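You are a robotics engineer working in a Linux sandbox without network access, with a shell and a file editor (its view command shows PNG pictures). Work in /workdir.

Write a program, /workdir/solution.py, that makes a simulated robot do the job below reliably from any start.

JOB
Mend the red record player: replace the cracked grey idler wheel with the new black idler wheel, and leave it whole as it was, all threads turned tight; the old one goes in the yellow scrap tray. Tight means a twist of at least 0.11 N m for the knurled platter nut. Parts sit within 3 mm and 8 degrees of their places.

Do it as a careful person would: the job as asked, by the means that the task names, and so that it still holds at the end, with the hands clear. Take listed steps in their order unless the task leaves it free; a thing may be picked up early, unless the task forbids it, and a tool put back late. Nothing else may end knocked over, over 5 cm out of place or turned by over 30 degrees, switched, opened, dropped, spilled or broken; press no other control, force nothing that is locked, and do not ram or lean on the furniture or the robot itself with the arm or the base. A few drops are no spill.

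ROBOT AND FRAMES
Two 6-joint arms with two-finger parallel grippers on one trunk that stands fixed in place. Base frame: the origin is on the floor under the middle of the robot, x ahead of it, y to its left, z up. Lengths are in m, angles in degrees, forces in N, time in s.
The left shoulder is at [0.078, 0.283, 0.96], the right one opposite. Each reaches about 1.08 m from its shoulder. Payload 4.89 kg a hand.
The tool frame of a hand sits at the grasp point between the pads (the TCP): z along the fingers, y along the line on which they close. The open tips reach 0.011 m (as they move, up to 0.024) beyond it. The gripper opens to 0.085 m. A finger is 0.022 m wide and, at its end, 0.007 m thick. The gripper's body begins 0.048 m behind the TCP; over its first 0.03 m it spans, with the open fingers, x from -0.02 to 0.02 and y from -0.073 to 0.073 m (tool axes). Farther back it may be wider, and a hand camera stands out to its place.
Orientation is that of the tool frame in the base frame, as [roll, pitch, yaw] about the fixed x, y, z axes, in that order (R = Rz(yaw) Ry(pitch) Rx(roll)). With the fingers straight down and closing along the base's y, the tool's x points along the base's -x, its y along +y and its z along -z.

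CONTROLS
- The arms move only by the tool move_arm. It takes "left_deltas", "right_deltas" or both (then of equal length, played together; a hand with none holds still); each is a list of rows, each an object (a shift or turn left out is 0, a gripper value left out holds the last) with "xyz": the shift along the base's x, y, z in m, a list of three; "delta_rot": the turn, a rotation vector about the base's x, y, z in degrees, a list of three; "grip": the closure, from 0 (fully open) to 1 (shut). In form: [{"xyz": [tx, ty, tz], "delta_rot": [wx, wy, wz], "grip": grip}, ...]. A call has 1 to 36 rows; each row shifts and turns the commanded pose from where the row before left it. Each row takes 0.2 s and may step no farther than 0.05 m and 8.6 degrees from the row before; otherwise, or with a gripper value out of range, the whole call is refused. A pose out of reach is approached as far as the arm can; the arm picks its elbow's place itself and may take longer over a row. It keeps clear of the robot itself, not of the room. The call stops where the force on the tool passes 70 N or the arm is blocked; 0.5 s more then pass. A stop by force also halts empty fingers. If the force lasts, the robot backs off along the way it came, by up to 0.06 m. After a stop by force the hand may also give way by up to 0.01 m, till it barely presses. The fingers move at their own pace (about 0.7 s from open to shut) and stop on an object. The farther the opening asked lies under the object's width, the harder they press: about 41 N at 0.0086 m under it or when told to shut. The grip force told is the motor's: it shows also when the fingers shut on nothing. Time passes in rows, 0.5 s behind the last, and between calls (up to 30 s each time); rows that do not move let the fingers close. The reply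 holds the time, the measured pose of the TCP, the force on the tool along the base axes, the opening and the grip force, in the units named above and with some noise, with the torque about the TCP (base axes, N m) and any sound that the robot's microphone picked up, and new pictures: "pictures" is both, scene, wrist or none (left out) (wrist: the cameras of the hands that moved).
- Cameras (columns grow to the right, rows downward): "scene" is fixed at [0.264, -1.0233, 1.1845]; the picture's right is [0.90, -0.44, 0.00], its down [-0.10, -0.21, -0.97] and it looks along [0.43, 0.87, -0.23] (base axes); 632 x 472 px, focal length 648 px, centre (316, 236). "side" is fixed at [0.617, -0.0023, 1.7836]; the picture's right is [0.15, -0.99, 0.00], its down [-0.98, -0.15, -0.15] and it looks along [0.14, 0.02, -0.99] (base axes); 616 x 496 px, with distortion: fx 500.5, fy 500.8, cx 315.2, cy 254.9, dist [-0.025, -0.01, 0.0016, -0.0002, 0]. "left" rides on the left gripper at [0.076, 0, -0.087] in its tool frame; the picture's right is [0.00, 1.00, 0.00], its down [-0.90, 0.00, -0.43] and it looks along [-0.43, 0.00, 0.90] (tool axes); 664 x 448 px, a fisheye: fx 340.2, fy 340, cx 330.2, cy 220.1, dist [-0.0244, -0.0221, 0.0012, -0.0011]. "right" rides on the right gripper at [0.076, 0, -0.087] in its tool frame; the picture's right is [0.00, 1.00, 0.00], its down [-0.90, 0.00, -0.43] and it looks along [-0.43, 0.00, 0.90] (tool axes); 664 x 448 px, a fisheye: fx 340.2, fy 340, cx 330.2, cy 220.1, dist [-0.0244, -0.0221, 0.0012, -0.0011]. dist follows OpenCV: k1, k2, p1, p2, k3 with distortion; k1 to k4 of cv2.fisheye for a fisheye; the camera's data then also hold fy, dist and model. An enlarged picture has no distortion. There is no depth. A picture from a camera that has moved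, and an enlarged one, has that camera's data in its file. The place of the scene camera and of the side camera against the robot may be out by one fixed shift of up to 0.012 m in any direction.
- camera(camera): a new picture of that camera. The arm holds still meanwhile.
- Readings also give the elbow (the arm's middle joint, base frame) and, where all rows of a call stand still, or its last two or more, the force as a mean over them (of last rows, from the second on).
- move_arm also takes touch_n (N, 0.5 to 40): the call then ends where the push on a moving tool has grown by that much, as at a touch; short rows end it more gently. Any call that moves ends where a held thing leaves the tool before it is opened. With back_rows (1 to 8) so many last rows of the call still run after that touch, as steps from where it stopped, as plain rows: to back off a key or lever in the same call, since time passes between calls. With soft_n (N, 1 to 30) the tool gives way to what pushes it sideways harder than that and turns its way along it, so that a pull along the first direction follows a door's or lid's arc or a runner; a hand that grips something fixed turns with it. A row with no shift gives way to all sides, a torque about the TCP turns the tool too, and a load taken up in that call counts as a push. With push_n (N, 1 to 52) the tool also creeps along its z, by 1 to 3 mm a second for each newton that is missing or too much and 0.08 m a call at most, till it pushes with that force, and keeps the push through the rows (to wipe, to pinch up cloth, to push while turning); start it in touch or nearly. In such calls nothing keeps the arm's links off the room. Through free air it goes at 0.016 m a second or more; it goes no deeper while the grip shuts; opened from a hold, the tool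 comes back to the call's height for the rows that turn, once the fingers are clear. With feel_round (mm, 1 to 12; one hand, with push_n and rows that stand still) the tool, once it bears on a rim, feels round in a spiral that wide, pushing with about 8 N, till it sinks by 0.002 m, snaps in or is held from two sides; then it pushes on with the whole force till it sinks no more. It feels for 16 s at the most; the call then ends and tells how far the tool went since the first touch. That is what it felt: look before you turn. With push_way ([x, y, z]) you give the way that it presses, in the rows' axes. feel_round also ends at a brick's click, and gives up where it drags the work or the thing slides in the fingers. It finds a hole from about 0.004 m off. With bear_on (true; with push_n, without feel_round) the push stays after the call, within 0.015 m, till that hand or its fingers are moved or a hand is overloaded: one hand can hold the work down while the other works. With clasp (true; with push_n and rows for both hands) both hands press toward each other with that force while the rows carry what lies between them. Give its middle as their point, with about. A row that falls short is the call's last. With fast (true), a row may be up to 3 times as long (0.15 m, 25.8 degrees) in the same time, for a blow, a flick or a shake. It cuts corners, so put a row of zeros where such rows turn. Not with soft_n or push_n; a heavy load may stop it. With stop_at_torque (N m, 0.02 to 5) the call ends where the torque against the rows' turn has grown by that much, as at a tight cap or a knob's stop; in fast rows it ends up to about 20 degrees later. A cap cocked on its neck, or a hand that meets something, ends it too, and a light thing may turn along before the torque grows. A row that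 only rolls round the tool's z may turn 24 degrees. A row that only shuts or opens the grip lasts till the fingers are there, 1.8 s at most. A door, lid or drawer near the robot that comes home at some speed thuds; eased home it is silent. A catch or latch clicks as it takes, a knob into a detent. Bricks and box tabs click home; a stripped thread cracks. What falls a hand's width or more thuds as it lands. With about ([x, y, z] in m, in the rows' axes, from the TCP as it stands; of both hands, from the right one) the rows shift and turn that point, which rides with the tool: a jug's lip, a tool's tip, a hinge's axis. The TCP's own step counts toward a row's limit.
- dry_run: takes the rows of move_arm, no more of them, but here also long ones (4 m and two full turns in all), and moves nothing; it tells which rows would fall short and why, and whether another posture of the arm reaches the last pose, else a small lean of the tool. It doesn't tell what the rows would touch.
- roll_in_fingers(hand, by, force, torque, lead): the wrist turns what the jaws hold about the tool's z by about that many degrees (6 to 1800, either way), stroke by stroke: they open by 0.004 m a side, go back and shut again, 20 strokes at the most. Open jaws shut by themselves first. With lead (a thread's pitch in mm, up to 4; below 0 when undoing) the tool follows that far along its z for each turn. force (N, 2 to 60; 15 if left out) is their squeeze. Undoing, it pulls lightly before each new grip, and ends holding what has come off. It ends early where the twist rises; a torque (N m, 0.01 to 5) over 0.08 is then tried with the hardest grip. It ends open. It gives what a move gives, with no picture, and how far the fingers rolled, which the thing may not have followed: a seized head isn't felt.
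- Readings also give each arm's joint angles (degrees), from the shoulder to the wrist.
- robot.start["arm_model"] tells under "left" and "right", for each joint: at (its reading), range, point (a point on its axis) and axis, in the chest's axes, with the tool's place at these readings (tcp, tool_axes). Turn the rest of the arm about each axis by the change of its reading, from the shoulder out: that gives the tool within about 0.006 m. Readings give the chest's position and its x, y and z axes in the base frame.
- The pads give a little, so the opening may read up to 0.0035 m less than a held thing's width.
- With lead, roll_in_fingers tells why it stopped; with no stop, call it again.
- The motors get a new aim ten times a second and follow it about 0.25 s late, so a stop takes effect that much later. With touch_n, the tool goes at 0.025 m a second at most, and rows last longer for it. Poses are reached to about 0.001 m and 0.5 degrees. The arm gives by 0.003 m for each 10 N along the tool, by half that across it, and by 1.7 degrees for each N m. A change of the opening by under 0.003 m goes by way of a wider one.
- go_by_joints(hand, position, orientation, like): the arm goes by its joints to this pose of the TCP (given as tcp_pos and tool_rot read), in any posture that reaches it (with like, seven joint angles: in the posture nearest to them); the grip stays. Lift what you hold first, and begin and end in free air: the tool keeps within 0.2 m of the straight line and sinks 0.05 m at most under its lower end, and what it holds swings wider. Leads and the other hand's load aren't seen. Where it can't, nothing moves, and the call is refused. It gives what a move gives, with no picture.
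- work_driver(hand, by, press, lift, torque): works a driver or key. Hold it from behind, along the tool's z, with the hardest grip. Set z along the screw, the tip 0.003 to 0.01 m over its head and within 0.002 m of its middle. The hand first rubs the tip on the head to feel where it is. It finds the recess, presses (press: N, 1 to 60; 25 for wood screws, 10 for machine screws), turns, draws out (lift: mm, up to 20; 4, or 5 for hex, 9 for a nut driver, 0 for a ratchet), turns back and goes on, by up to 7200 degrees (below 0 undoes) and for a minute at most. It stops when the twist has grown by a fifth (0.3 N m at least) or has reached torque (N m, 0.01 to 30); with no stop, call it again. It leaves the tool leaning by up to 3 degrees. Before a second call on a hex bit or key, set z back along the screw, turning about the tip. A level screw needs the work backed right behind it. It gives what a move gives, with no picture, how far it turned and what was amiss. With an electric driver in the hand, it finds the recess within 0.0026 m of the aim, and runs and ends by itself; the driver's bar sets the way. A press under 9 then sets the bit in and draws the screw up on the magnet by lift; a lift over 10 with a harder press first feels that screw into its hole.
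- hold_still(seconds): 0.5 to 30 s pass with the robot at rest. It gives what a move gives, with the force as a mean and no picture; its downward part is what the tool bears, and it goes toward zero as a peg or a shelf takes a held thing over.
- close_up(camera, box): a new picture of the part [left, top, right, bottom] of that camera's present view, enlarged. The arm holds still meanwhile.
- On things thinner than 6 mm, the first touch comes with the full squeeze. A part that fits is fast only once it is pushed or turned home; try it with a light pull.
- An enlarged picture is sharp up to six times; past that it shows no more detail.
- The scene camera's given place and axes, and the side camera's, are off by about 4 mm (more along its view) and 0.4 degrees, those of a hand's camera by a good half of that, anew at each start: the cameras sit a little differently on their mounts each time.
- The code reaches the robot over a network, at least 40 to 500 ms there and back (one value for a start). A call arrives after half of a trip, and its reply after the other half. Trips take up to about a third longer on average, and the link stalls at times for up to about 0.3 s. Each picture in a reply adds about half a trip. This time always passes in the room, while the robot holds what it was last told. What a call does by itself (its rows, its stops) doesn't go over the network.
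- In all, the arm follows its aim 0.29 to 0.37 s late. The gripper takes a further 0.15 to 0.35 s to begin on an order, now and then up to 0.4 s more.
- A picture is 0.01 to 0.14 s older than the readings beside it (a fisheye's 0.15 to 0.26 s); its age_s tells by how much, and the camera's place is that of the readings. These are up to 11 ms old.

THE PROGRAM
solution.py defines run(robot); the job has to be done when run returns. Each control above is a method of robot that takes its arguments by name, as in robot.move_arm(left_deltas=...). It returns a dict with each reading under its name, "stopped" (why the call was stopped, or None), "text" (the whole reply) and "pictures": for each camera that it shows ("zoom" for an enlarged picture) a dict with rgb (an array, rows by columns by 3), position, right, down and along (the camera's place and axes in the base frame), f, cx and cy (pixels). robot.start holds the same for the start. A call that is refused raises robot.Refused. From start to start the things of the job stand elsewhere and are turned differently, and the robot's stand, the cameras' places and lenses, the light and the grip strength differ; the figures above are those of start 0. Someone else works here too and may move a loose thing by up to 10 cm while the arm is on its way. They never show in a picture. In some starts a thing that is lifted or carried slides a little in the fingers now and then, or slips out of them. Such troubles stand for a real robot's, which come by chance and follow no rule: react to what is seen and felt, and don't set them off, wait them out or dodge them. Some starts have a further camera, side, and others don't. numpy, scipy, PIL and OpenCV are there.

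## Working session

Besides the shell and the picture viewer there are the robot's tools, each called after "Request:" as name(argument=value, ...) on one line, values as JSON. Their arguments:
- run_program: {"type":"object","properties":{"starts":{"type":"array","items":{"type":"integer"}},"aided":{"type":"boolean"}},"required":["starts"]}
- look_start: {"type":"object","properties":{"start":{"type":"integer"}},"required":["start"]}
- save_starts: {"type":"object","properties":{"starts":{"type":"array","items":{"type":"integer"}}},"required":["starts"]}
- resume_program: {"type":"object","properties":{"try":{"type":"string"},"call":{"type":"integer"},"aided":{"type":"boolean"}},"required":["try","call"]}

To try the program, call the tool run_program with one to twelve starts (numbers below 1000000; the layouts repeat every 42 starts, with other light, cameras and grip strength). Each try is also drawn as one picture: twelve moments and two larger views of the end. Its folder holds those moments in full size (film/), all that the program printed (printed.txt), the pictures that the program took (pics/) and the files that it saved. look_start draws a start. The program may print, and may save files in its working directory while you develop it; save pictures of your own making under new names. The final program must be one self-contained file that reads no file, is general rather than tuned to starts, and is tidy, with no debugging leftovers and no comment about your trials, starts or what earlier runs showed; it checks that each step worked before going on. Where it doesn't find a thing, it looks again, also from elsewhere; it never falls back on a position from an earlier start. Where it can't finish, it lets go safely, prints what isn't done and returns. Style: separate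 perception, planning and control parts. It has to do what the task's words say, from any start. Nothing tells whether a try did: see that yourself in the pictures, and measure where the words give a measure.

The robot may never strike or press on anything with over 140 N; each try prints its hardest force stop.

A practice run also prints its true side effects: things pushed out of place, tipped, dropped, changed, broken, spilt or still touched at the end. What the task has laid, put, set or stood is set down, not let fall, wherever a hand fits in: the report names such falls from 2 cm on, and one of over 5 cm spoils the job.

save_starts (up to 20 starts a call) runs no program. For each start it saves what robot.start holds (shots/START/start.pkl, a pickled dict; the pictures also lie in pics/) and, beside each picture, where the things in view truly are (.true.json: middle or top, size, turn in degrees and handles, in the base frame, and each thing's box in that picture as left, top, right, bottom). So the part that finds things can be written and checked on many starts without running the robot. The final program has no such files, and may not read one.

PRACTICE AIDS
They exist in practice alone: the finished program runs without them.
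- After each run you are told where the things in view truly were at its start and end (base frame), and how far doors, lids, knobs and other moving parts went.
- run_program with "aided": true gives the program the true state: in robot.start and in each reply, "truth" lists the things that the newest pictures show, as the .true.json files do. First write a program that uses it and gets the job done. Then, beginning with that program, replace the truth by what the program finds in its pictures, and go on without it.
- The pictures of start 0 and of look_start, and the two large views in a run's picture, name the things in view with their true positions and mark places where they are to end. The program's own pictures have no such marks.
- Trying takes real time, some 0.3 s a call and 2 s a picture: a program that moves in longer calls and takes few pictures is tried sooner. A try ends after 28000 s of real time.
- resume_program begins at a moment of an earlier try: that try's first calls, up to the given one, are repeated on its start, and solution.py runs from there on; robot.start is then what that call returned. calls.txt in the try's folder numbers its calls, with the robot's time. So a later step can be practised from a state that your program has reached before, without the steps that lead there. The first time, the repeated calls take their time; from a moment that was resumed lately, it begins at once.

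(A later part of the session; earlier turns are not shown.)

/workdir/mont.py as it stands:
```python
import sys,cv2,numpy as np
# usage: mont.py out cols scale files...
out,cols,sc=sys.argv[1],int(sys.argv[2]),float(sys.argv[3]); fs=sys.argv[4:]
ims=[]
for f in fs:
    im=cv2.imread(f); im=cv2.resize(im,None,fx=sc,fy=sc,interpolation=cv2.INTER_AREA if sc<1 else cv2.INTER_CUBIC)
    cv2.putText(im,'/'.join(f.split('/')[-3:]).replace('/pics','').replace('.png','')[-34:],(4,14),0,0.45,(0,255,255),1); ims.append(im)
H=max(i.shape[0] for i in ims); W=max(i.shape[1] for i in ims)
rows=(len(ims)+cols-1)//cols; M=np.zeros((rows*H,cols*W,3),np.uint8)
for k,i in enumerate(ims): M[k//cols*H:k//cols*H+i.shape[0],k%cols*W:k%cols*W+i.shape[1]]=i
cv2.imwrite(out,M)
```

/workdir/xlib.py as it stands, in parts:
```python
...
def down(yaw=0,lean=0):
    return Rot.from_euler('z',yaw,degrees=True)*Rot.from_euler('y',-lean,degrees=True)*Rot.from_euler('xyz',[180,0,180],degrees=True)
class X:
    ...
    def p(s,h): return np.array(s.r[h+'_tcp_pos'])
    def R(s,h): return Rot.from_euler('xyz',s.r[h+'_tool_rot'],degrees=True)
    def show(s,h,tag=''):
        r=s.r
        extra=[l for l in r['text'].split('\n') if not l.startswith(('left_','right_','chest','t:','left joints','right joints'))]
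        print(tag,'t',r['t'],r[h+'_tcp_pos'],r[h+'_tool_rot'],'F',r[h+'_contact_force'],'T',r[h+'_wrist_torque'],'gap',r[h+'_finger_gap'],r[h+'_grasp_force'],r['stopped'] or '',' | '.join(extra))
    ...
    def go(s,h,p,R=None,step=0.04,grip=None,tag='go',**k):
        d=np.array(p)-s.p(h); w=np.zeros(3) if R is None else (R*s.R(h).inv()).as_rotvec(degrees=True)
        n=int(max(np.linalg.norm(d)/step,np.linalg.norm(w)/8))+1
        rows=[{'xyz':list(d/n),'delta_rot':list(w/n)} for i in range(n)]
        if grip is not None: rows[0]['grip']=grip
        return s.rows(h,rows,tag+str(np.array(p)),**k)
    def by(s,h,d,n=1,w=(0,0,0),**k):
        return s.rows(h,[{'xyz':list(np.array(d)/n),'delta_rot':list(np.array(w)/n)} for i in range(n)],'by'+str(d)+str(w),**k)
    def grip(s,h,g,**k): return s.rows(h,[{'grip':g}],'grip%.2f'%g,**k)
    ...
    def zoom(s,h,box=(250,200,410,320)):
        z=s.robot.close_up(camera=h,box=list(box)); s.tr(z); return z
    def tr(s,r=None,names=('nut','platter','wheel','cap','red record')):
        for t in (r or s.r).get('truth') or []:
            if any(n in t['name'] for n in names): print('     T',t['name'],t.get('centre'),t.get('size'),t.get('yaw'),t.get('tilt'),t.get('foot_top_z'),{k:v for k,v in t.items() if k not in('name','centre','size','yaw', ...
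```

Request:
resume_program(try="007_start0", call=33, aided=true)

```text
start 0: the program ran to its end; ended at 305 s after 25 calls; force stops 0; side effects: none; picture: runs/008_start0/film.png
truly, at the start (base frame, m): red record player middle [0.819, 0.198, 0.78], turned -48.0 degrees; black idler wheel middle [0.94, -0.222, 0.734], turned -83.0 degrees; record platter middle [0.798, 0.222, 0.802], turned -48.0 degrees; knurled platter nut middle [0.798, 0.222, 0.828], turned -48.0 degrees; player scrap top [0.696, -0.094, 0.734], turned -92.0 degrees; yellow scrap tray middle [0.696, -0.094, 0.744], turned -92.0 degrees; new spares board middle [0.841, -0.071, 0.734], turned -88.0 degrees
truly, at the end (base frame, m): red record player middle [0.819, 0.198, 0.78], turned -48.0 degrees; black idler wheel middle [0.94, -0.222, 0.734], turned -83.0 degrees; record platter middle [0.802, 0.5, 0.748], turned -47.0 degrees; white idler cap middle [0.795, 0.163, 0.797], turned -48.0 degrees; knurled platter nut middle [0.661, 0.399, 0.736], turned -36.0 degrees; cracked grey idler wheel middle [0.795, 0.163, 0.787], turned -48.0 degrees; player scrap top [0.696, -0.094, 0.734], turned -92.0 degrees; new spares board middle [0.841, -0.071, 0.734], turned -88.0 degrees; yellow scrap tray middle [0.696, -0.094, 0.744], turned -92.0 degrees; record player leaflet middle [1.141, 0.094, 0.863], turned -90.0 degrees; red t-shirt middle [1.096, 0.423, 0.76], its own corners (two of the hem, then the upper outer ends) [[1.064, 0.412, 0.739], [1.09, 0.405, 0.731], [1.154, 0.337, 0.731], [1.069, 0.523, 0.732]], the middle of its top edge [1.14, 0.44, 0.732], 21% lying open
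atter nut [0.661, 0.399, 0.736] [0.026, 0.025, 0.013] -36.0 0 [0.73, 0.743] 
     T cracked grey idler wheel [0.795, 0.163, 0.787] [0.044, 0.044, 0.009] -48.0 0 [0.782, 0.791] 
go[0.79 0.19 0.9 ] t 303.8 [0.7893, 0.1891, 0.8981] [-179.9, -0.1, 179.7] F [0.2, -0.4, 0.1] T [0.0, -0.02, 0.03] gap 0.0852 0.0  
     T red record player [0.819, 0.198, 0.78] [0.27, 0.216, 0.1] -48.0 0 [0.73, 0.83] 
     T black idler wheel [0.94, -0.222, 0.734] [0.044, 0.044, 0.009] -83.0 0 [0.73, 0.739] 
     T record platter [0.802, 0.5, 0.748] [0.17, 0.17, 0.037] -47.0 0 [0.73, 0.767] 
     T white idler cap [0.795, 0.163, 0.797] [0.016, 0.016, 0.01] -48.0 0 [0.792, 0.802] 
     T knurled platter nut [0.661, 0.399, 0.736] [0.026, 0.025, 0.013] -36.0 0 [0.73, 0.743] 
     T cracked grey idler wheel [0.795, 0.163, 0.787] [0.044, 0.044, 0.009] -48.0 0 [0.782, 0.791] 
     T red record player [0.819, 0.198, 0.78] [0.27, 0.216, 0.1] -48.0 0 [0.73, 0.83] 
     T black idler wheel [0.94, -0.222, 0.734] [0.044, 0.044, 0.009] -83.0 0 [0.73, 0.739] 
     T record platter [0.802, 0.5, 0.748] [0.17, 0.17, 0.037] -47.0 0 [0.73, 0.767] 
     T white idler cap [0.795, 0.163, 0.797] [0.016, 0.016, 0.01] -48.0 0 [0.792, 0.802] 
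     T knurled platter nut [0.661, 0.399, 0.736] [0.026, 0.025, 0.013] -36.0 0 [0.73, 0.743] 
     T cracked grey idler wheel [0.795, 0.163, 0.787] [0.044, 0.044, 0.009] -48.0 0 [0.782, 0.791] 
     T red record player [0.819, 0.198, 0.78] [0.27, 0.216, 0.1] -48.0 0 [0.73, 0.83] 
     T black idler wheel [0.94, -0.222, 0.734] [0.044, 0.044, 0.009] -83.0 0 [0.73, 0.739] 
     T record platter [0.802, 0.5, 0.748] [0.17, 0.17, 0.037] -47.0 0 [0.73, 0.767] 
     T white idler cap [0.795, 0.163, 0.797] [0.016, 0.016, 0.01] -48.0 0 [0.792, 0.802] 
     T knurled platter nut [0.661, 0.399, 0.736] [0.026, 0.025, 0.013] -36.0 0 [0.73, 0.743] 
     T cracked grey idler wheel [0.795, 0.163, 0.787] [0.044, 0.044, 0.009] -48.0 0 [0.782, 0.791] 
     T red record player [0.819, 0.198, 0.78] [0.27, 0.216, 0.1] -48.0 0 [0.73, 0.83] 
     T black idler wheel [0.94, -0.222, 0.734] [0.044, 0.044, 0.009] -83.0 0 [0.73, 0.739] 
     T record platter [0.802, 0.5, 0.748] [0.17, 0.17, 0.037] -47.0 0 [0.73, 0.767] 
     T white idler cap [0.795, 0.163, 0.797] [0.016, 0.016, 0.01] -48.0 0 [0.792, 0.802] 
     T knurled platter nut [0.661, 0.399, 0.736] [0.026, 0.025, 0.013] -36.0 0 [0.73, 0.743] 
     T cracked grey idler wheel [0.795, 0.163, 0.787] [0.044, 0.044, 0.009] -48.0 0 [0.782, 0.791]
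```

```bash
cd /workdir; d=$(ls -d runs/* | tail -1); echo $d; grep -v '  T ' $d/printed.txt | cut -c1-190; python3 mont.py m.png 3 0.9 $(ls $d/pics/*zoom.png) $(ls $d/pics/*left.png | tail -5)
```

```text
runs/008_start0
go[0.798 0.222 0.89 ] t 264.8 [0.7981, 0.224, 0.889] [-179.9, 0.0, 179.9] F [0.4, 0.1, 0.0] T [0.02, 0.02, -0.01] gap 0.0247 40.9  
go[0.66 0.4  0.89] t 267.2 [0.6583, 0.3987, 0.8898] [179.7, 0.0, -179.6] F [0.6, -0.5, 0.2] T [0.04, 0.01, 0.01] gap 0.0247 40.7  
go[0.66  0.4   0.765] t 268.9 [0.6621, 0.3994, 0.766] [179.9, 0.3, 179.9] F [0.5, -0.7, 0.9] T [0.01, 0.02, -0.01] gap 0.0247 40.2  
by[0, 0, -0.02](0, 0, 0) t 271.5 [0.662, 0.3993, 0.7539] [179.9, 0.2, 179.9] F [0.5, -0.3, 0.8] T [-0.05, 0.01, 0.0] gap 0.0247 41.1 stopped in row 9 (left hand): the force on the tool chang
grip0.50 t 273.2 [0.6608, 0.3997, 0.754] [179.9, 0.2, 179.9] F [0.0, 0.0, 0.4] T [0.01, -0.01, -0.01] gap 0.0428 0.1  
by[0, 0, 0.14](0, 0, 0) t 274.8 [0.6607, 0.401, 0.8922] [-180.0, 0.2, 179.9] F [0.1, -0.5, -0.7] T [-0.01, 0.05, -0.01] gap 0.0428 0.1  
go[0.798 0.222 0.89 ] t 277.1 [0.7988, 0.2194, 0.8916] [-179.8, -0.2, 179.9] F [0.1, 0.3, -0.4] T [0.02, -0.01, -0.05] gap 0.0636 0.0  
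go[0.798 0.222 0.832] t 278.9 [0.7984, 0.2218, 0.8325] [180.0, 0.2, 179.9] F [-0.5, -0.6, 0.4] T [0.01, 0.02, 0.01] gap 0.0636 0.0  
go[0.798 0.222 0.832] t 280.0 [0.7974, 0.2224, 0.8304] [179.8, -0.1, -179.6] F [-0.3, 0.3, 1.0] T [0.01, 0.02, 0.05] gap 0.0636 0.1  
grip1.00 t 282.2 [0.7973, 0.2219, 0.8305] [179.8, -0.2, -179.8] F [-0.5, -1.7, 0.1] T [-0.01, -0.03, 0.0] gap 0.0371 41.0  
by[0, 0, 0.01](0, 0, 0) t 284.1 [0.7976, 0.2219, 0.8383] [180.0, -0.4, -179.9] F [-1.0, -6.1, -5.3] T [-0.16, 0.02, -0.02] gap 0.0371 40.9  
by[0, 0, 0.06](0, 0, 0) t 286.9 [0.7978, 0.223, 0.9003] [179.7, -0.2, -179.8] F [-0.2, 0.3, -3.5] T [0.03, 0.03, 0.03] gap 0.0371 40.9  
hold t 288.5 [0.7981, 0.223, 0.9002] [179.7, -0.2, -179.8] F [0.4, -0.8, -3.8] T [0.0, 0.0, 0.01] gap 0.0371 40.7  
go[0.8 0.5 0.9] t 292.5 [0.7987, 0.4999, 0.9019] [179.9, -0.1, -179.9] F [-0.1, 0.0, -3.4] T [0.02, 0.01, -0.02] gap 0.0371 40.7  
go[0.8  0.5  0.79] t 294.5 [0.7997, 0.5008, 0.7892] [-179.9, 0.3, -179.8] F [0.0, 0.8, -3.8] T [0.0, -0.01, -0.04] gap 0.0371 41.0  
by[0, 0, -0.04](0, 0, 0) t 297.3 [0.8012, 0.4995, 0.7766] [179.9, 0.1, -179.8] F [-0.3, -1.1, -3.0] T [-0.03, 0.0, -0.04] gap 0.0368 40.6 stopped in row 9 (left hand): the force on the tool 
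grip0.20 t 298.7 [0.8013, 0.4996, 0.7766] [-179.7, -0.1, -179.9] F [-0.4, 1.0, -0.2] T [-0.01, -0.01, 0.01] gap 0.0687 0.0  
by[0, 0, 0.14](0, 0, 0) t 300.4 [0.8014, 0.501, 0.9176] [-179.7, 0.0, -179.8] F [-0.9, -0.3, 0.1] T [-0.01, -0.02, -0.01] gap 0.0685 0.1  
go[0.79 0.19 0.9 ] t 303.8 [0.7893, 0.1891, 0.8981] [-179.9, -0.1, 179.7] F [0.2, -0.4, 0.1] T [0.0, -0.02, 0.03] gap 0.0852 0.0  
```

View /workdir/m.png

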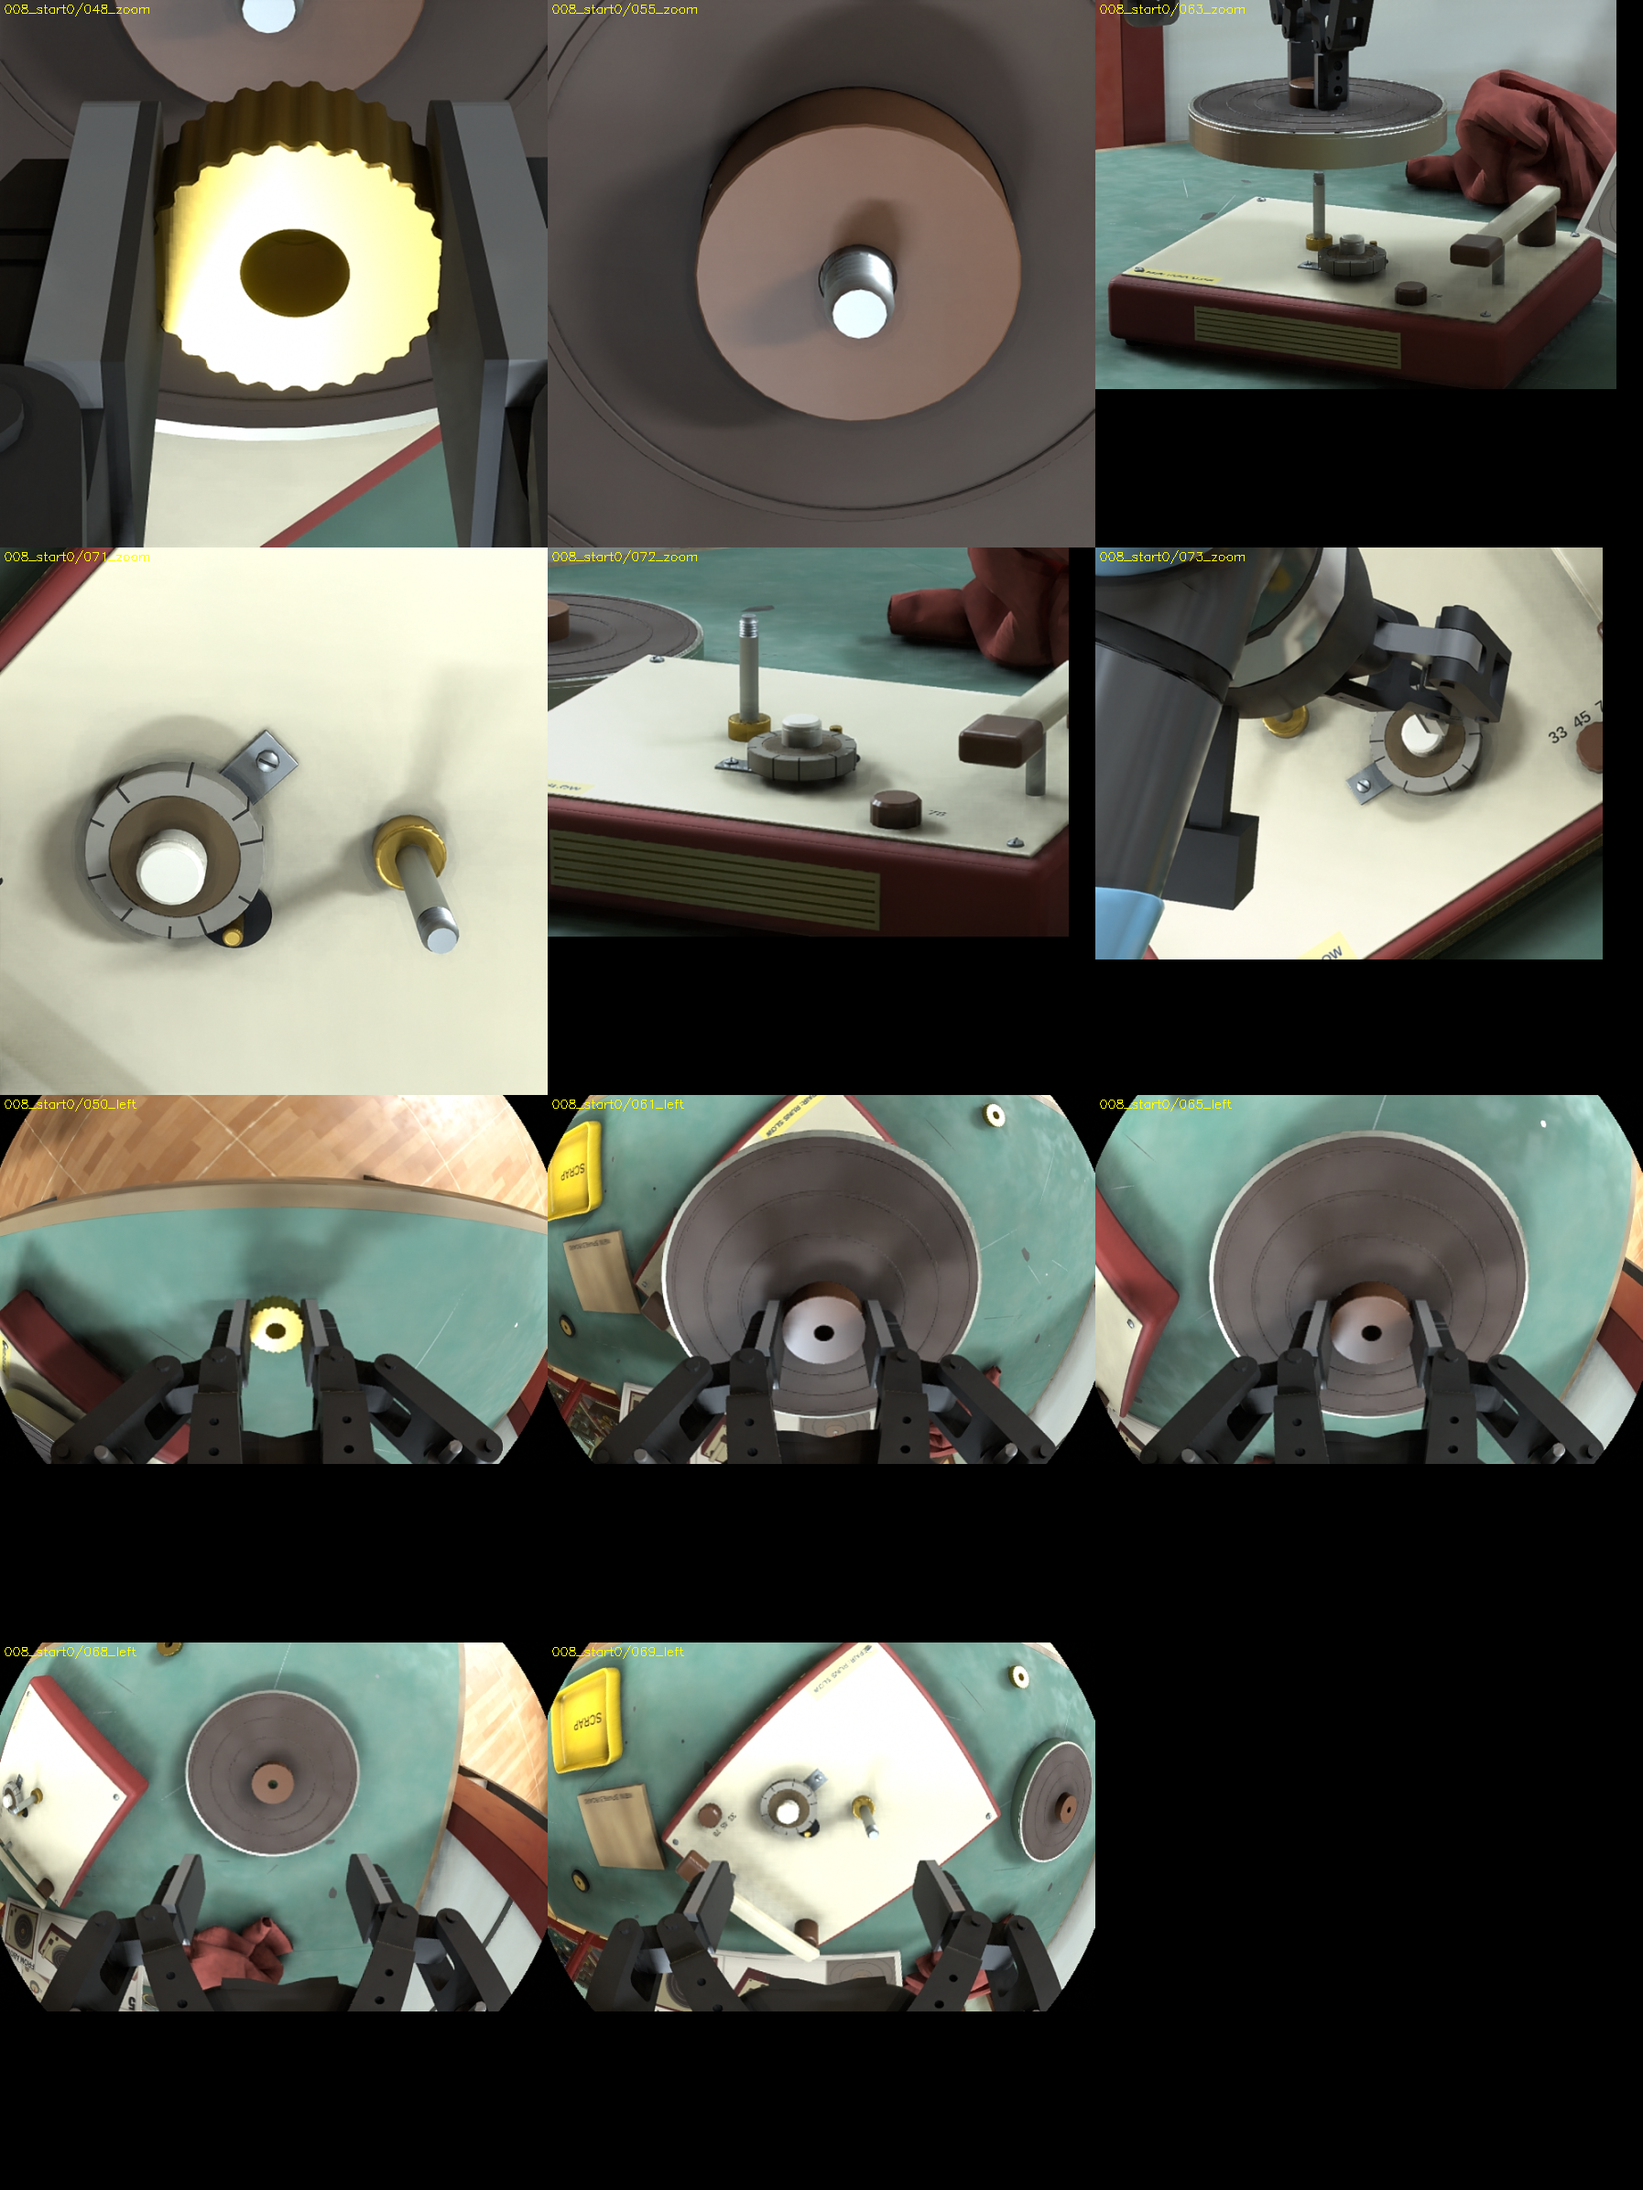

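```bash
cd /workdir; tail -3 runs/008_start0/calls.txt; cat >> xlib.py <<'E'
    def fine(s,h,p,R,tol=0.0004,n=4):
        for i in range(n):
            d=np.array(p)-s.p(h)
            if np.linalg.norm(d)<tol: break
            w=(R*s.R(h).inv()).as_rotvec(degrees=True)
            s.r=s.robot.move_arm(**{h+'_deltas':[{'xyz':list(d*0.7),'delta_rot':list(w*0.7)},{}]})
        s.show(h,'fine%d'%i)
import builtins
_log=open('log.txt','w')
def print(*a): builtins.print(*a,file=_log,flush=True)
E
cat > e.py <<'E'
def run(robot):
    x=X(robot); h='left'; R=down(42); P=np.array([0.795,0.163,0])
    Z=lambda z:P+[0,0,z]
    x.go(h,Z(0.85),R,grip=0.6); x.fine(h,Z(0.85),R)
    x.zoom(h,(270,190,390,280))
    x.go(h,Z(0.817),R,step=0.01); x.fine(h,Z(0.817),R)
    x.grip(h,1)
    for i in range(6): x.by(h,[0,0,0.002],n=1)
    x.by(h,[0,0,0.03],n=3)
    x.zoom(h,(270,190,390,330))
    z=robot.close_up(camera='scene',box=[265,240,335,295]); x.tr(z,('cap','grey'))
    x.go(h,[0.66,0.33,0.89],R)
    x.go(h,[0.66,0.33,0.762],R)
    x.by(h,[0,0,-0.02],n=20,touch_n=3)
    x.grip(h,0.6); x.by(h,[0,0,0.04],n=2); x.zoom(h,(270,190,390,280)); x.by(h,[0,0,0.10],n=3)
    x.go(h,Z(0.89),R,grip=0.3)
    x.go(h,Z(0.85),R); x.fine(h,Z(0.85),R)
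    x.zoom(h,(270,170,390,260))
    x.go(h,Z(0.803),R,step=0.01); x.fine(h,Z(0.803),R)
    x.grip(h,1)
    for i in range(3): x.by(h,[0,0,0.003],n=1)
    x.by(h,[0,0,0.04],n=4)
    x.zoom(h,(250,180,410,330))
    z=robot.close_up(camera='scene',box=[265,240,335,295]); x.tr(z,('cap','grey'))
    x.by(h,[0.04,0,0],n=4)
    x.zoom(h,(290,90,400,190))
E
cat xlib.py e.py > solution.py
```

```text
56 304.1 s close_up
57 304.5 s close_up
58 304.9 s close_up
```

Request:
resume_program(try="008_start0", call=55, aided=true)

```text
start 0: the program ran to its end; ended at 364 s after 48 calls; force stops 0; side effects: player worn is still touched; picture: runs/009_start0/film.png
truly, at the start (base frame, m): red record player middle [0.819, 0.198, 0.78], turned -48.0 degrees; black idler wheel middle [0.94, -0.222, 0.734], turned -83.0 degrees; record platter middle [0.798, 0.222, 0.802], turned -48.0 degrees; knurled platter nut middle [0.798, 0.222, 0.828], turned -48.0 degrees; player scrap top [0.696, -0.094, 0.734], turned -92.0 degrees; yellow scrap tray middle [0.696, -0.094, 0.744], turned -92.0 degrees; new spares board middle [0.841, -0.071, 0.734], turned -88.0 degrees
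truly, at the end (base frame, m): red record player middle [0.819, 0.198, 0.78], turned -48.0 degrees; black idler wheel middle [0.94, -0.222, 0.734], turned -83.0 degrees; record platter middle [0.802, 0.5, 0.748], turned -47.0 degrees; white idler cap middle [0.662, 0.329, 0.735], turned -48.0 degrees; knurled platter nut middle [0.661, 0.399, 0.736], turned -36.0 degrees; cracked grey idler wheel middle [0.834, 0.163, 0.836], turned -47.0 degrees; player scrap top [0.696, -0.094, 0.734], turned -92.0 degrees; new spares board middle [0.841, -0.071, 0.734], turned -88.0 degrees; record player leaflet middle [1.141, 0.094, 0.863], turned -90.0 degrees; yellow scrap tray middle [0.696, -0.094, 0.744], turned -92.0 degrees; red t-shirt middle [1.096, 0.423, 0.76], its own corners (two of the hem, then the upper outer ends) [[1.064, 0.412, 0.739], [1.09, 0.405, 0.731], [1.154, 0.337, 0.731], [1.069, 0.523, 0.732]], the middle of its top edge [1.14, 0.44, 0.732], 21% lying open
```

```bash
cd /workdir; d=$(ls -d runs/* | tail -1); echo $d; grep -v -e 'T red' -e 'T rec' -e 'T kn' -e 'T bl' $d/log.txt | cut -c1-190; python3 mont.py m.png 4 0.7 $(ls $d/pics/*zoom.png)
```

```text
runs/009_start0
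go[0.795 0.163 0.85 ] t 306.8 [0.7946, 0.1626, 0.8507] [179.8, 0.2, -138.0] F [-0.1, 0.2, 0.2] T [0.01, 0.02, 0.01] gap 0.0337 0.0  
fine3 t 311.7 [0.7952, 0.1629, 0.8497] [179.8, 0.2, -138.0] F [-0.1, 0.5, -0.2] T [0.01, 0.03, 0.01] gap 0.0337 0.0  
     T white idler cap [0.795, 0.163, 0.797] [0.016, 0.016, 0.01] -48.0 0 [0.792, 0.802] 
     T cracked grey idler wheel [0.795, 0.163, 0.787] [0.044, 0.044, 0.009] -48.0 0 [0.782, 0.791] 
go[0.795 0.163 0.817] t 313.7 [0.7955, 0.1634, 0.8172] [-179.6, -0.2, -138.0] F [0.0, -0.5, -0.6] T [0.01, -0.03, 0.01] gap 0.0337 0.1  
fine3 t 317.4 [0.795, 0.1628, 0.8167] [179.7, 0.1, -138.0] F [0.2, 0.3, 0.1] T [-0.02, -0.02, 0.01] gap 0.0337 0.0  
grip1.00 t 319.0 [0.795, 0.1628, 0.8168] [179.7, 0.1, -138.0] F [-0.6, 0.3, 0.9] T [0.01, 0.0, 0.04] gap 0.0159 41.0  
by[0, 0, 0.002](0, 0, 0) t 320.0 [0.795, 0.1629, 0.8168] [179.8, 0.0, -138.0] F [-0.4, -3.1, -4.4] T [-0.05, 0.03, -0.01] gap 0.0159 41.0  
by[0, 0, 0.002](0, 0, 0) t 321.2 [0.7954, 0.1639, 0.8213] [179.8, 0.1, -138.0] F [-0.5, -0.4, 1.1] T [-0.03, 0.03, 0.01] gap 0.0159 40.8  heard: pop
by[0, 0, 0.002](0, 0, 0) t 322.2 [0.7955, 0.1639, 0.8228] [179.7, 0.1, -138.0] F [0.5, -1.1, 0.1] T [-0.02, 0.01, 0.02] gap 0.0159 40.9  
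by[0, 0, 0.002](0, 0, 0) t 323.3 [0.7955, 0.1638, 0.8252] [179.8, 0.1, -138.0] F [1.4, -0.3, 0.3] T [0.0, 0.03, 0.02] gap 0.0159 41.3  
by[0, 0, 0.002](0, 0, 0) t 324.3 [0.7949, 0.1627, 0.8272] [179.7, 0.1, -138.0] F [0.1, -0.1, -0.7] T [0.0, 0.02, -0.03] gap 0.0159 40.8  
by[0, 0, 0.002](0, 0, 0) t 325.3 [0.7951, 0.1637, 0.8291] [179.8, 0.1, -138.0] F [-0.7, -0.9, 0.6] T [-0.04, 0.0, 0.04] gap 0.0159 41.0  
by[0, 0, 0.03](0, 0, 0) t 326.8 [0.7949, 0.1627, 0.8591] [179.8, 0.1, -138.0] F [0.9, 0.6, 0.1] T [-0.02, 0.01, -0.04] gap 0.0159 40.6  
     T white idler cap [0.795, 0.163, 0.839] [0.016, 0.016, 0.01] -48.0 0 [0.834, 0.844] 
     T cracked grey idler wheel [0.795, 0.163, 0.787] [0.044, 0.044, 0.009] -48.0 0 [0.782, 0.791] 
     T white idler cap [0.795, 0.163, 0.839] [0.016, 0.016, 0.01] -48.0 0 [0.834, 0.844] 
     T cracked grey idler wheel [0.795, 0.163, 0.787] [0.044, 0.044, 0.009] -48.0 0 [0.782, 0.791] 
go[0.66 0.33 0.89] t 329.8 [0.6581, 0.3313, 0.89] [-179.7, -0.3, -138.0] F [0.7, -0.1, 0.3] T [0.0, 0.02, -0.02] gap 0.0159 40.6  
go[0.66  0.33  0.762] t 331.4 [0.6621, 0.3297, 0.7606] [-180.0, 0.2, -138.0] F [-0.6, 0.3, 0.8] T [0.0, 0.02, 0.01] gap 0.0159 41.0  
by[0, 0, -0.02](0, 0, 0) t 334.0 [0.6617, 0.3292, 0.7552] [179.9, 0.2, -138.0] F [-0.1, 0.8, 0.8] T [0.01, -0.01, -0.02] gap 0.0159 40.6 stopped in row 9 (left hand): the force on the tool c
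grip0.60 t 335.6 [0.6617, 0.3292, 0.7552] [179.9, 0.2, -138.0] F [0.4, 0.0, -0.7] T [-0.01, 0.01, -0.01] gap 0.034 0.1  
by[0, 0, 0.04](0, 0, 0) t 336.9 [0.6618, 0.3293, 0.7946] [-180.0, 0.2, -138.0] F [0.6, -0.2, -0.2] T [0.0, 0.02, -0.02] gap 0.034 0.0  
     T white idler cap [0.662, 0.329, 0.735] [0.016, 0.016, 0.01] -48.0 0 [0.73, 0.74] 
     T cracked grey idler wheel [0.795, 0.163, 0.787] [0.044, 0.044, 0.009] -48.0 0 [0.782, 0.791] 
by[0, 0, 0.1](0, 0, 0) t 338.7 [0.6607, 0.3284, 0.893] [-180.0, 0.2, -138.0] F [0.4, -0.6, -0.9] T [0.0, 0.04, 0.02] gap 0.034 0.0  
go[0.795 0.163 0.89 ] t 340.7 [0.7964, 0.1625, 0.8899] [179.7, 0.1, -138.0] F [-0.8, -0.9, 0.7] T [-0.02, -0.03, 0.0] gap 0.06 0.1  
go[0.795 0.163 0.85 ] t 341.9 [0.7946, 0.1635, 0.8506] [179.9, 0.1, -138.0] F [-0.2, -0.7, -0.6] T [-0.03, 0.01, 0.01] gap 0.06 0.1  
fine3 t 346.9 [0.7954, 0.163, 0.85] [179.9, 0.2, -138.0] F [0.8, -0.9, 0.2] T [-0.01, 0.01, -0.02] gap 0.06 0.0  
     T white idler cap [0.662, 0.329, 0.735] [0.016, 0.016, 0.01] -48.0 0 [0.73, 0.74] 
     T cracked grey idler wheel [0.795, 0.163, 0.787] [0.044, 0.044, 0.009] -48.0 0 [0.782, 0.791] 
go[0.795 0.163 0.803] t 349.1 [0.7943, 0.1628, 0.8036] [179.9, 0.1, -138.0] F [0.2, -0.5, 0.0] T [-0.01, -0.02, -0.01] gap 0.06 0.1  
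fine3 t 354.0 [0.7945, 0.1634, 0.8033] [-179.9, -0.3, -138.0] F [0.7, 0.4, 0.5] T [0.0, 0.01, -0.01] gap 0.06 0.1  
grip1.00 t 356.2 [0.7945, 0.1633, 0.8033] [-179.9, -0.3, -138.0] F [-0.6, -0.2, -0.2] T [-0.01, 0.01, -0.01] gap 0.0438 40.6  
by[0, 0, 0.003](0, 0, 0) t 357.2 [0.7946, 0.1632, 0.8062] [-179.9, -0.3, -138.0] F [-0.9, -0.6, -0.2] T [0.0, 0.04, 0.0] gap 0.0438 40.8  
by[0, 0, 0.003](0, 0, 0) t 358.3 [0.7946, 0.1625, 0.8087] [-179.9, -0.3, -138.0] F [0.8, 1.1, -0.2] T [0.02, 0.01, -0.01] gap 0.0438 40.3  
by[0, 0, 0.003](0, 0, 0) t 359.3 [0.7948, 0.1626, 0.8115] [-179.9, -0.3, -138.0] F [-0.4, -0.1, -0.9] T [0.03, 0.01, -0.01] gap 0.0438 40.6  
by[0, 0, 0.04](0, 0, 0) t 360.9 [0.7949, 0.1628, 0.8524] [-179.9, -0.3, -138.0] F [0.1, 0.3, -0.5] T [-0.01, 0.0, -0.01] gap 0.0438 40.5  
     T white idler cap [0.662, 0.329, 0.735] [0.016, 0.016, 0.01] -48.0 0 [0.73, 0.74] 
     T cracked grey idler wheel [0.795, 0.163, 0.836] [0.044, 0.044, 0.009] -47.0 1 [0.831, 0.84] 
     T white idler cap [0.662, 0.329, 0.735] [0.016, 0.016, 0.01] -48.0 0 [0.73, 0.74] 
     T cracked grey idler wheel [0.795, 0.163, 0.836] [0.044, 0.044, 0.009] -48.0 1 [0.831, 0.84] 
by[0.04, 0, 0](0, 0, 0) t 363.3 [0.8344, 0.1636, 0.8526] [-179.5, -0.2, -138.0] F [-0.4, 0.3, -0.1] T [-0.03, 0.0, 0.03] gap 0.0438 40.3  
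     T white idler cap [0.662, 0.329, 0.735] [0.016, 0.016, 0.01] -48.0 0 [0.73, 0.74] 
     T cracked grey idler wheel [0.835, 0.163, 0.836] [0.044, 0.044, 0.009] -47.0 0 [0.831, 0.841] 
```

View /workdir/m.png

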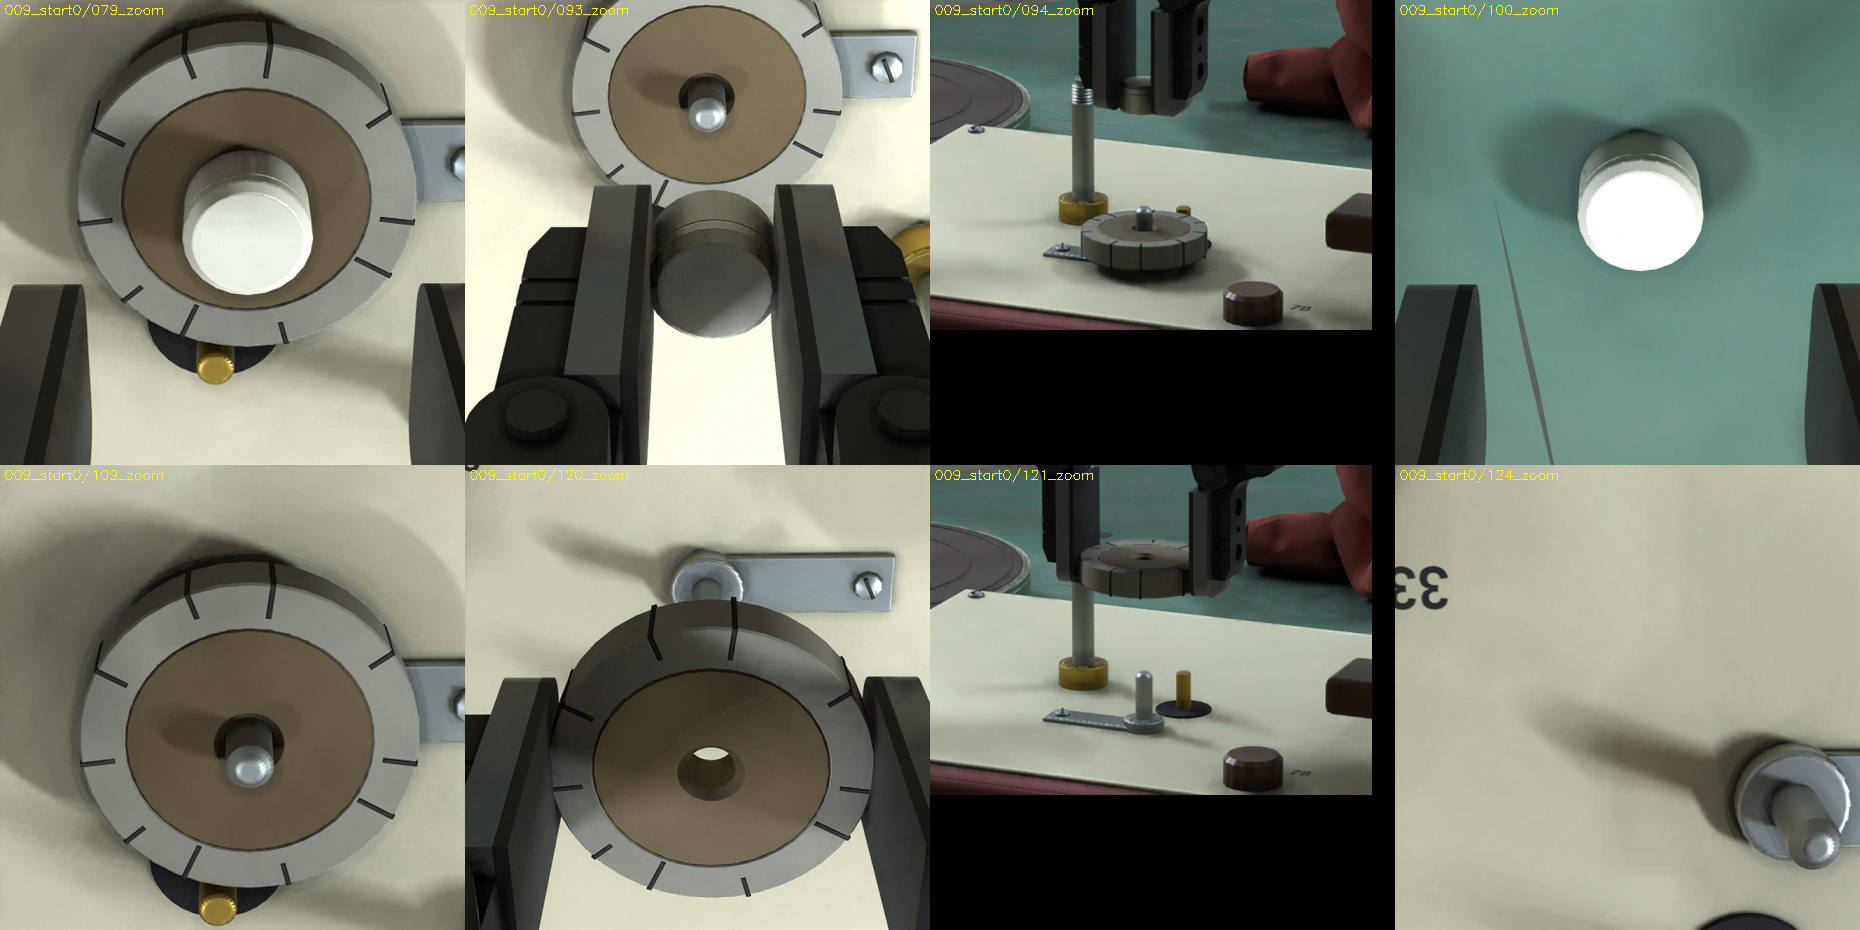

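```bash
cd /workdir; tail -1 runs/009_start0/calls.txt; cat > e.py <<'E'
def run(robot):
    x=X(robot); h='left'; R=down(42); P=np.array([0.795,0.163,0])
    Z=lambda z:P+[0,0,z]
    x.go(h,Z(0.822)+[0.0015,0,0],R); x.fine(h,Z(0.822)+[0.0015,0,0],R)
    x.by(h,[0,0,-0.025],n=25,touch_n=5)
    x.by(h,[0,0,-0.01],n=10,touch_n=5)
    x.grip(h,0.3); x.by(h,[0,0,0.08],n=3)
    z=robot.close_up(camera='scene',box=[265,240,335,295]); x.tr(z,('cap','grey'))
    C=np.array([0.6617,0.3292,0])
    x.go(h,C+[0,0,0.88],R,grip=0.6); x.go(h,C+[0,0,0.77],R); x.go(h,C+[0,0,0.7555],R,step=0.01); x.fine(h,C+[0,0,0.7555],R); x.grip(h,1)
    x.by(h,[0,0,0.12],n=4); x.go(h,Z(0.87),R); x.go(h,Z(0.827),R); x.fine(h,Z(0.827),R)
    x.by(h,[0,0,-0.015],n=15,touch_n=3)
    z=robot.close_up(camera='scene',box=[265,240,335,295]); x.tr(z,('cap','grey'))
    for i in range(8): 
        x.by(h,[0,0,-0.001])
        if x.r[h+'_contact_force'][2]>16: break
    x.grip(h,0.6); x.by(h,[0,0,0.08],n=3)
    z=robot.close_up(camera='scene',box=[265,240,335,295]); x.tr(z,('cap','grey'))
    R=down(0); C=np.array([0.8018,0.4997,0]); S=np.array([0.798,0.222,0])
    x.go(h,C+[0,0,0.88],R,grip=0.25); x.go(h,C+[0,0,0.79],R); x.go(h,C+[0,0,0.777],R,step=0.01); x.fine(h,C+[0,0,0.777],R); x.grip(h,1)
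    x.by(h,[0,0,0.125],n=8); x.go(h,S+[0,0,0.90],R,step=0.02); x.go(h,S+[0,0,0.882],R); x.fine(h,S+[0,0,0.882],R)
    x.by(h,[0,0,-0.06],n=30,touch_n=6)
    z=robot.close_up(camera='scene',box=[220,200,380,320]); x.tr(z,('platter',))
    x.by(h,[0,0,-0.06],n=30,touch_n=6)
    z=robot.close_up(camera='scene',box=[220,200,380,320]); x.tr(z,('platter',))
E
cat xlib.py e.py > solution.py
```

```text
103 363.6 s close_up
```

Request:
resume_program(try="009_start0", call=103, aided=true)

```text
start 0: the program ran to its end; ended at 449 s after 57 calls; force stops 0; side effects: player platter is still touched; picture: runs/010_start0/film.png
truly, at the start (base frame, m): red record player middle [0.819, 0.198, 0.78], turned -48.0 degrees; black idler wheel middle [0.94, -0.222, 0.734], turned -83.0 degrees; record platter middle [0.798, 0.222, 0.802], turned -48.0 degrees; knurled platter nut middle [0.798, 0.222, 0.828], turned -48.0 degrees; player scrap top [0.696, -0.094, 0.734], turned -92.0 degrees; yellow scrap tray middle [0.696, -0.094, 0.744], turned -92.0 degrees; new spares board middle [0.841, -0.071, 0.734], turned -88.0 degrees
truly, at the end (base frame, m): red record player middle [0.819, 0.198, 0.78], turned -48.0 degrees; black idler wheel middle [0.94, -0.222, 0.734], turned -83.0 degrees; record platter middle [0.798, 0.222, 0.82], turned -46.0 degrees; white idler cap middle [0.795, 0.163, 0.797], turned -48.0 degrees; knurled platter nut middle [0.661, 0.399, 0.736], turned -36.0 degrees; cracked grey idler wheel middle [0.795, 0.163, 0.787], turned -47.0 degrees; player scrap top [0.696, -0.094, 0.734], turned -92.0 degrees; new spares board middle [0.841, -0.071, 0.734], turned -88.0 degrees; yellow scrap tray middle [0.696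, -0.094, 0.744], turned -92.0 degrees; record player leaflet middle [1.141, 0.094, 0.863], turned -90.0 degrees; red t-shirt middle [1.096, 0.423, 0.76], its own corners (two of the hem, then the upper outer ends) [[1.064, 0.412, 0.739], [1.09, 0.405, 0.731], [1.154, 0.337, 0.731], [1.069, 0.523, 0.732]], the middle of its top edge [1.14, 0.44, 0.732], 21% lying open
```

```bash
cd /workdir; d=$(ls -d runs/* | tail -1); echo $d; grep -v -e 'T red' -e 'T kn' -e 'T bl' -e '^go' $d/log.txt | cut -c1-260; tail -1 $d/calls.txt
```

```text
runs/010_start0
fine3 t 369.9 [0.7955, 0.1633, 0.8223] [179.8, 0.1, -138.0] F [0.0, 0.0, -0.4] T [-0.04, -0.01, -0.01] gap 0.044 40.6  
by[0, 0, -0.025](0, 0, 0) t 372.5 [0.7953, 0.1632, 0.8171] [179.8, 0.0, -138.0] F [-0.1, -0.6, -0.9] T [0.01, -0.02, 0.01] gap 0.044 41.0 stopped in row 9 (left hand): the force on the tool changed by as much as was asked; the commanded pose now lies on the ro
by[0, 0, -0.01](0, 0, 0) t 375.3 [0.7955, 0.1631, 0.8073] [179.8, 0.1, -138.0] F [-0.6, -0.6, 0.2] T [-0.03, -0.02, 0.0] gap 0.044 40.4  
grip0.30 t 376.8 [0.7955, 0.1631, 0.8075] [179.8, 0.1, -138.0] F [0.2, -0.6, 0.4] T [-0.01, 0.0, -0.04] gap 0.0601 0.1  
by[0, 0, 0.08](0, 0, 0) t 378.2 [0.7941, 0.1623, 0.8869] [179.8, 0.1, -138.0] F [-0.3, -0.4, 0.1] T [0.01, 0.01, -0.02] gap 0.0594 0.1  
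     T white idler cap [0.662, 0.329, 0.735] [0.016, 0.016, 0.01] -48.0 0 [0.73, 0.74] 
     T cracked grey idler wheel [0.795, 0.163, 0.787] [0.044, 0.044, 0.009] -47.0 0 [0.782, 0.791] 
fine3 t 388.2 [0.6615, 0.3288, 0.7558] [-179.8, 0.3, -138.0] F [0.9, 0.6, 0.2] T [-0.02, 0.01, -0.04] gap 0.0339 0.0  
grip1.00 t 389.9 [0.6616, 0.3288, 0.7558] [-179.8, 0.3, -138.0] F [0.8, -0.2, -0.1] T [-0.01, -0.01, 0.01] gap 0.0156 41.3  
by[0, 0, 0.12](0, 0, 0) t 391.5 [0.6625, 0.3297, 0.8753] [-179.9, 0.3, -138.0] F [0.3, 0.8, -0.1] T [0.01, 0.01, -0.05] gap 0.0156 41.0  
fine3 t 399.7 [0.7952, 0.1631, 0.8268] [180.0, -0.3, -138.4] F [0.0, 0.0, 0.5] T [0.01, -0.03, -0.02] gap 0.0156 40.5  
by[0, 0, -0.015](0, 0, 0) t 402.9 [0.7945, 0.1632, 0.8185] [180.0, -0.3, -138.4] F [-0.7, -0.6, 0.7] T [0.01, 0.0, 0.03] gap 0.0156 40.9 stopped in row 12 (left hand): the force on the tool changed by as much as was asked; the commanded pose now lies on the ro
     T white idler cap [0.795, 0.163, 0.798] [0.016, 0.016, 0.01] -48.0 1 [0.793, 0.803] 
     T cracked grey idler wheel [0.795, 0.163, 0.787] [0.044, 0.044, 0.009] -47.0 0 [0.782, 0.791] 
by[0, 0, -0.001](0, 0, 0) t 404.3 [0.7945, 0.1632, 0.8185] [180.0, -0.3, -138.4] F [-0.2, 0.0, 1.3] T [0.01, 0.02, -0.01] gap 0.0156 40.5  
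by[0, 0, -0.001](0, 0, 0) t 405.3 [0.7948, 0.1634, 0.8184] [180.0, -0.3, -138.5] F [-0.9, -1.6, 3.3] T [-0.04, -0.02, 0.0] gap 0.0156 41.2  
by[0, 0, -0.001](0, 0, 0) t 406.4 [0.795, 0.1633, 0.8183] [-180.0, -0.2, -138.4] F [-1.3, -1.0, 5.0] T [0.0, 0.06, 0.0] gap 0.0156 41.0  
by[0, 0, -0.001](0, 0, 0) t 407.4 [0.795, 0.1632, 0.8183] [-180.0, -0.2, -138.4] F [-0.6, -0.1, 5.4] T [0.01, 0.02, -0.02] gap 0.0156 40.6  
by[0, 0, -0.001](0, 0, 0) t 408.4 [0.7948, 0.1632, 0.8183] [-179.6, 0.0, -138.5] F [-0.1, 0.1, 7.4] T [-0.01, -0.01, 0.01] gap 0.0156 40.7  
by[0, 0, -0.001](0, 0, 0) t 409.5 [0.7945, 0.163, 0.8173] [-179.6, 0.0, -138.5] F [-0.9, -1.5, 9.8] T [-0.02, 0.0, -0.01] gap 0.0156 40.6  heard: snap
by[0, 0, -0.001](0, 0, 0) t 410.5 [0.7945, 0.163, 0.8173] [-179.6, 0.0, -138.5] F [-0.9, -1.0, 9.6] T [0.01, 0.02, 0.0] gap 0.0156 41.1  
by[0, 0, -0.001](0, 0, 0) t 411.6 [0.7945, 0.163, 0.8173] [-179.6, 0.1, -138.5] F [-1.0, -0.4, 11.1] T [0.0, 0.0, -0.01] gap 0.0156 41.0  
grip0.60 t 413.4 [0.7945, 0.1629, 0.8173] [-179.6, 0.1, -138.4] F [0.4, 0.3, 0.7] T [0.02, 0.01, -0.03] gap 0.0341 0.0  
by[0, 0, 0.08](0, 0, 0) t 414.9 [0.7937, 0.1642, 0.8914] [-179.7, -0.2, -138.4] F [-0.8, 0.2, -0.3] T [0.0, 0.0, 0.02] gap 0.0336 0.0  
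     T white idler cap [0.795, 0.163, 0.797] [0.016, 0.016, 0.01] -48.0 0 [0.792, 0.802] 
     T cracked grey idler wheel [0.795, 0.163, 0.787] [0.044, 0.044, 0.009] -47.0 0 [0.782, 0.791] 
fine3 t 427.2 [0.802, 0.5003, 0.7766] [180.0, 0.0, 179.6] F [0.5, -0.7, 0.0] T [0.0, -0.02, 0.0] gap 0.0638 0.0  
grip1.00 t 429.5 [0.802, 0.5002, 0.7767] [180.0, 0.1, 179.5] F [0.5, -0.2, 0.8] T [0.21, 0.05, -0.03] gap 0.0367 40.9  
by[0, 0, 0.125](0, 0, 0) t 432.0 [0.8028, 0.4983, 0.9012] [180.0, 0.0, 179.5] F [0.0, -0.5, -4.7] T [-0.01, -0.01, 0.01] gap 0.0367 41.0  
fine3 t 441.7 [0.7984, 0.2215, 0.8825] [179.9, 0.0, -179.9] F [0.4, -0.7, -3.3] T [0.0, -0.01, 0.02] gap 0.0367 40.7  
by[0, 0, -0.06](0, 0, 0) t 446.4 [0.7984, 0.2218, 0.8487] [179.9, 0.0, -179.9] F [-0.6, -0.5, -1.9] T [-0.03, -0.02, 0.0] gap 0.0367 40.7 stopped in row 20 (left hand): the force on the tool changed by as much as was asked; the commanded pose now lies on the r
     T record platter [0.798, 0.222, 0.82] [0.17, 0.17, 0.037] -46.0 0 [0.801, 0.84] 
by[0, 0, -0.06](0, 0, 0) t 448.2 [0.7984, 0.2218, 0.8487] [179.9, 0.0, -179.9] F [-0.2, -0.8, -3.4] T [-0.02, 0.0, 0.0] gap 0.0367 40.3 stopped in row 3 (left hand): the force on the tool changed by as much as was asked; the commanded pose now lies on the row'
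     T record platter [0.798, 0.222, 0.82] [0.17, 0.17, 0.037] -46.0 0 [0.801, 0.84] 
160 448.5 s close_up
```

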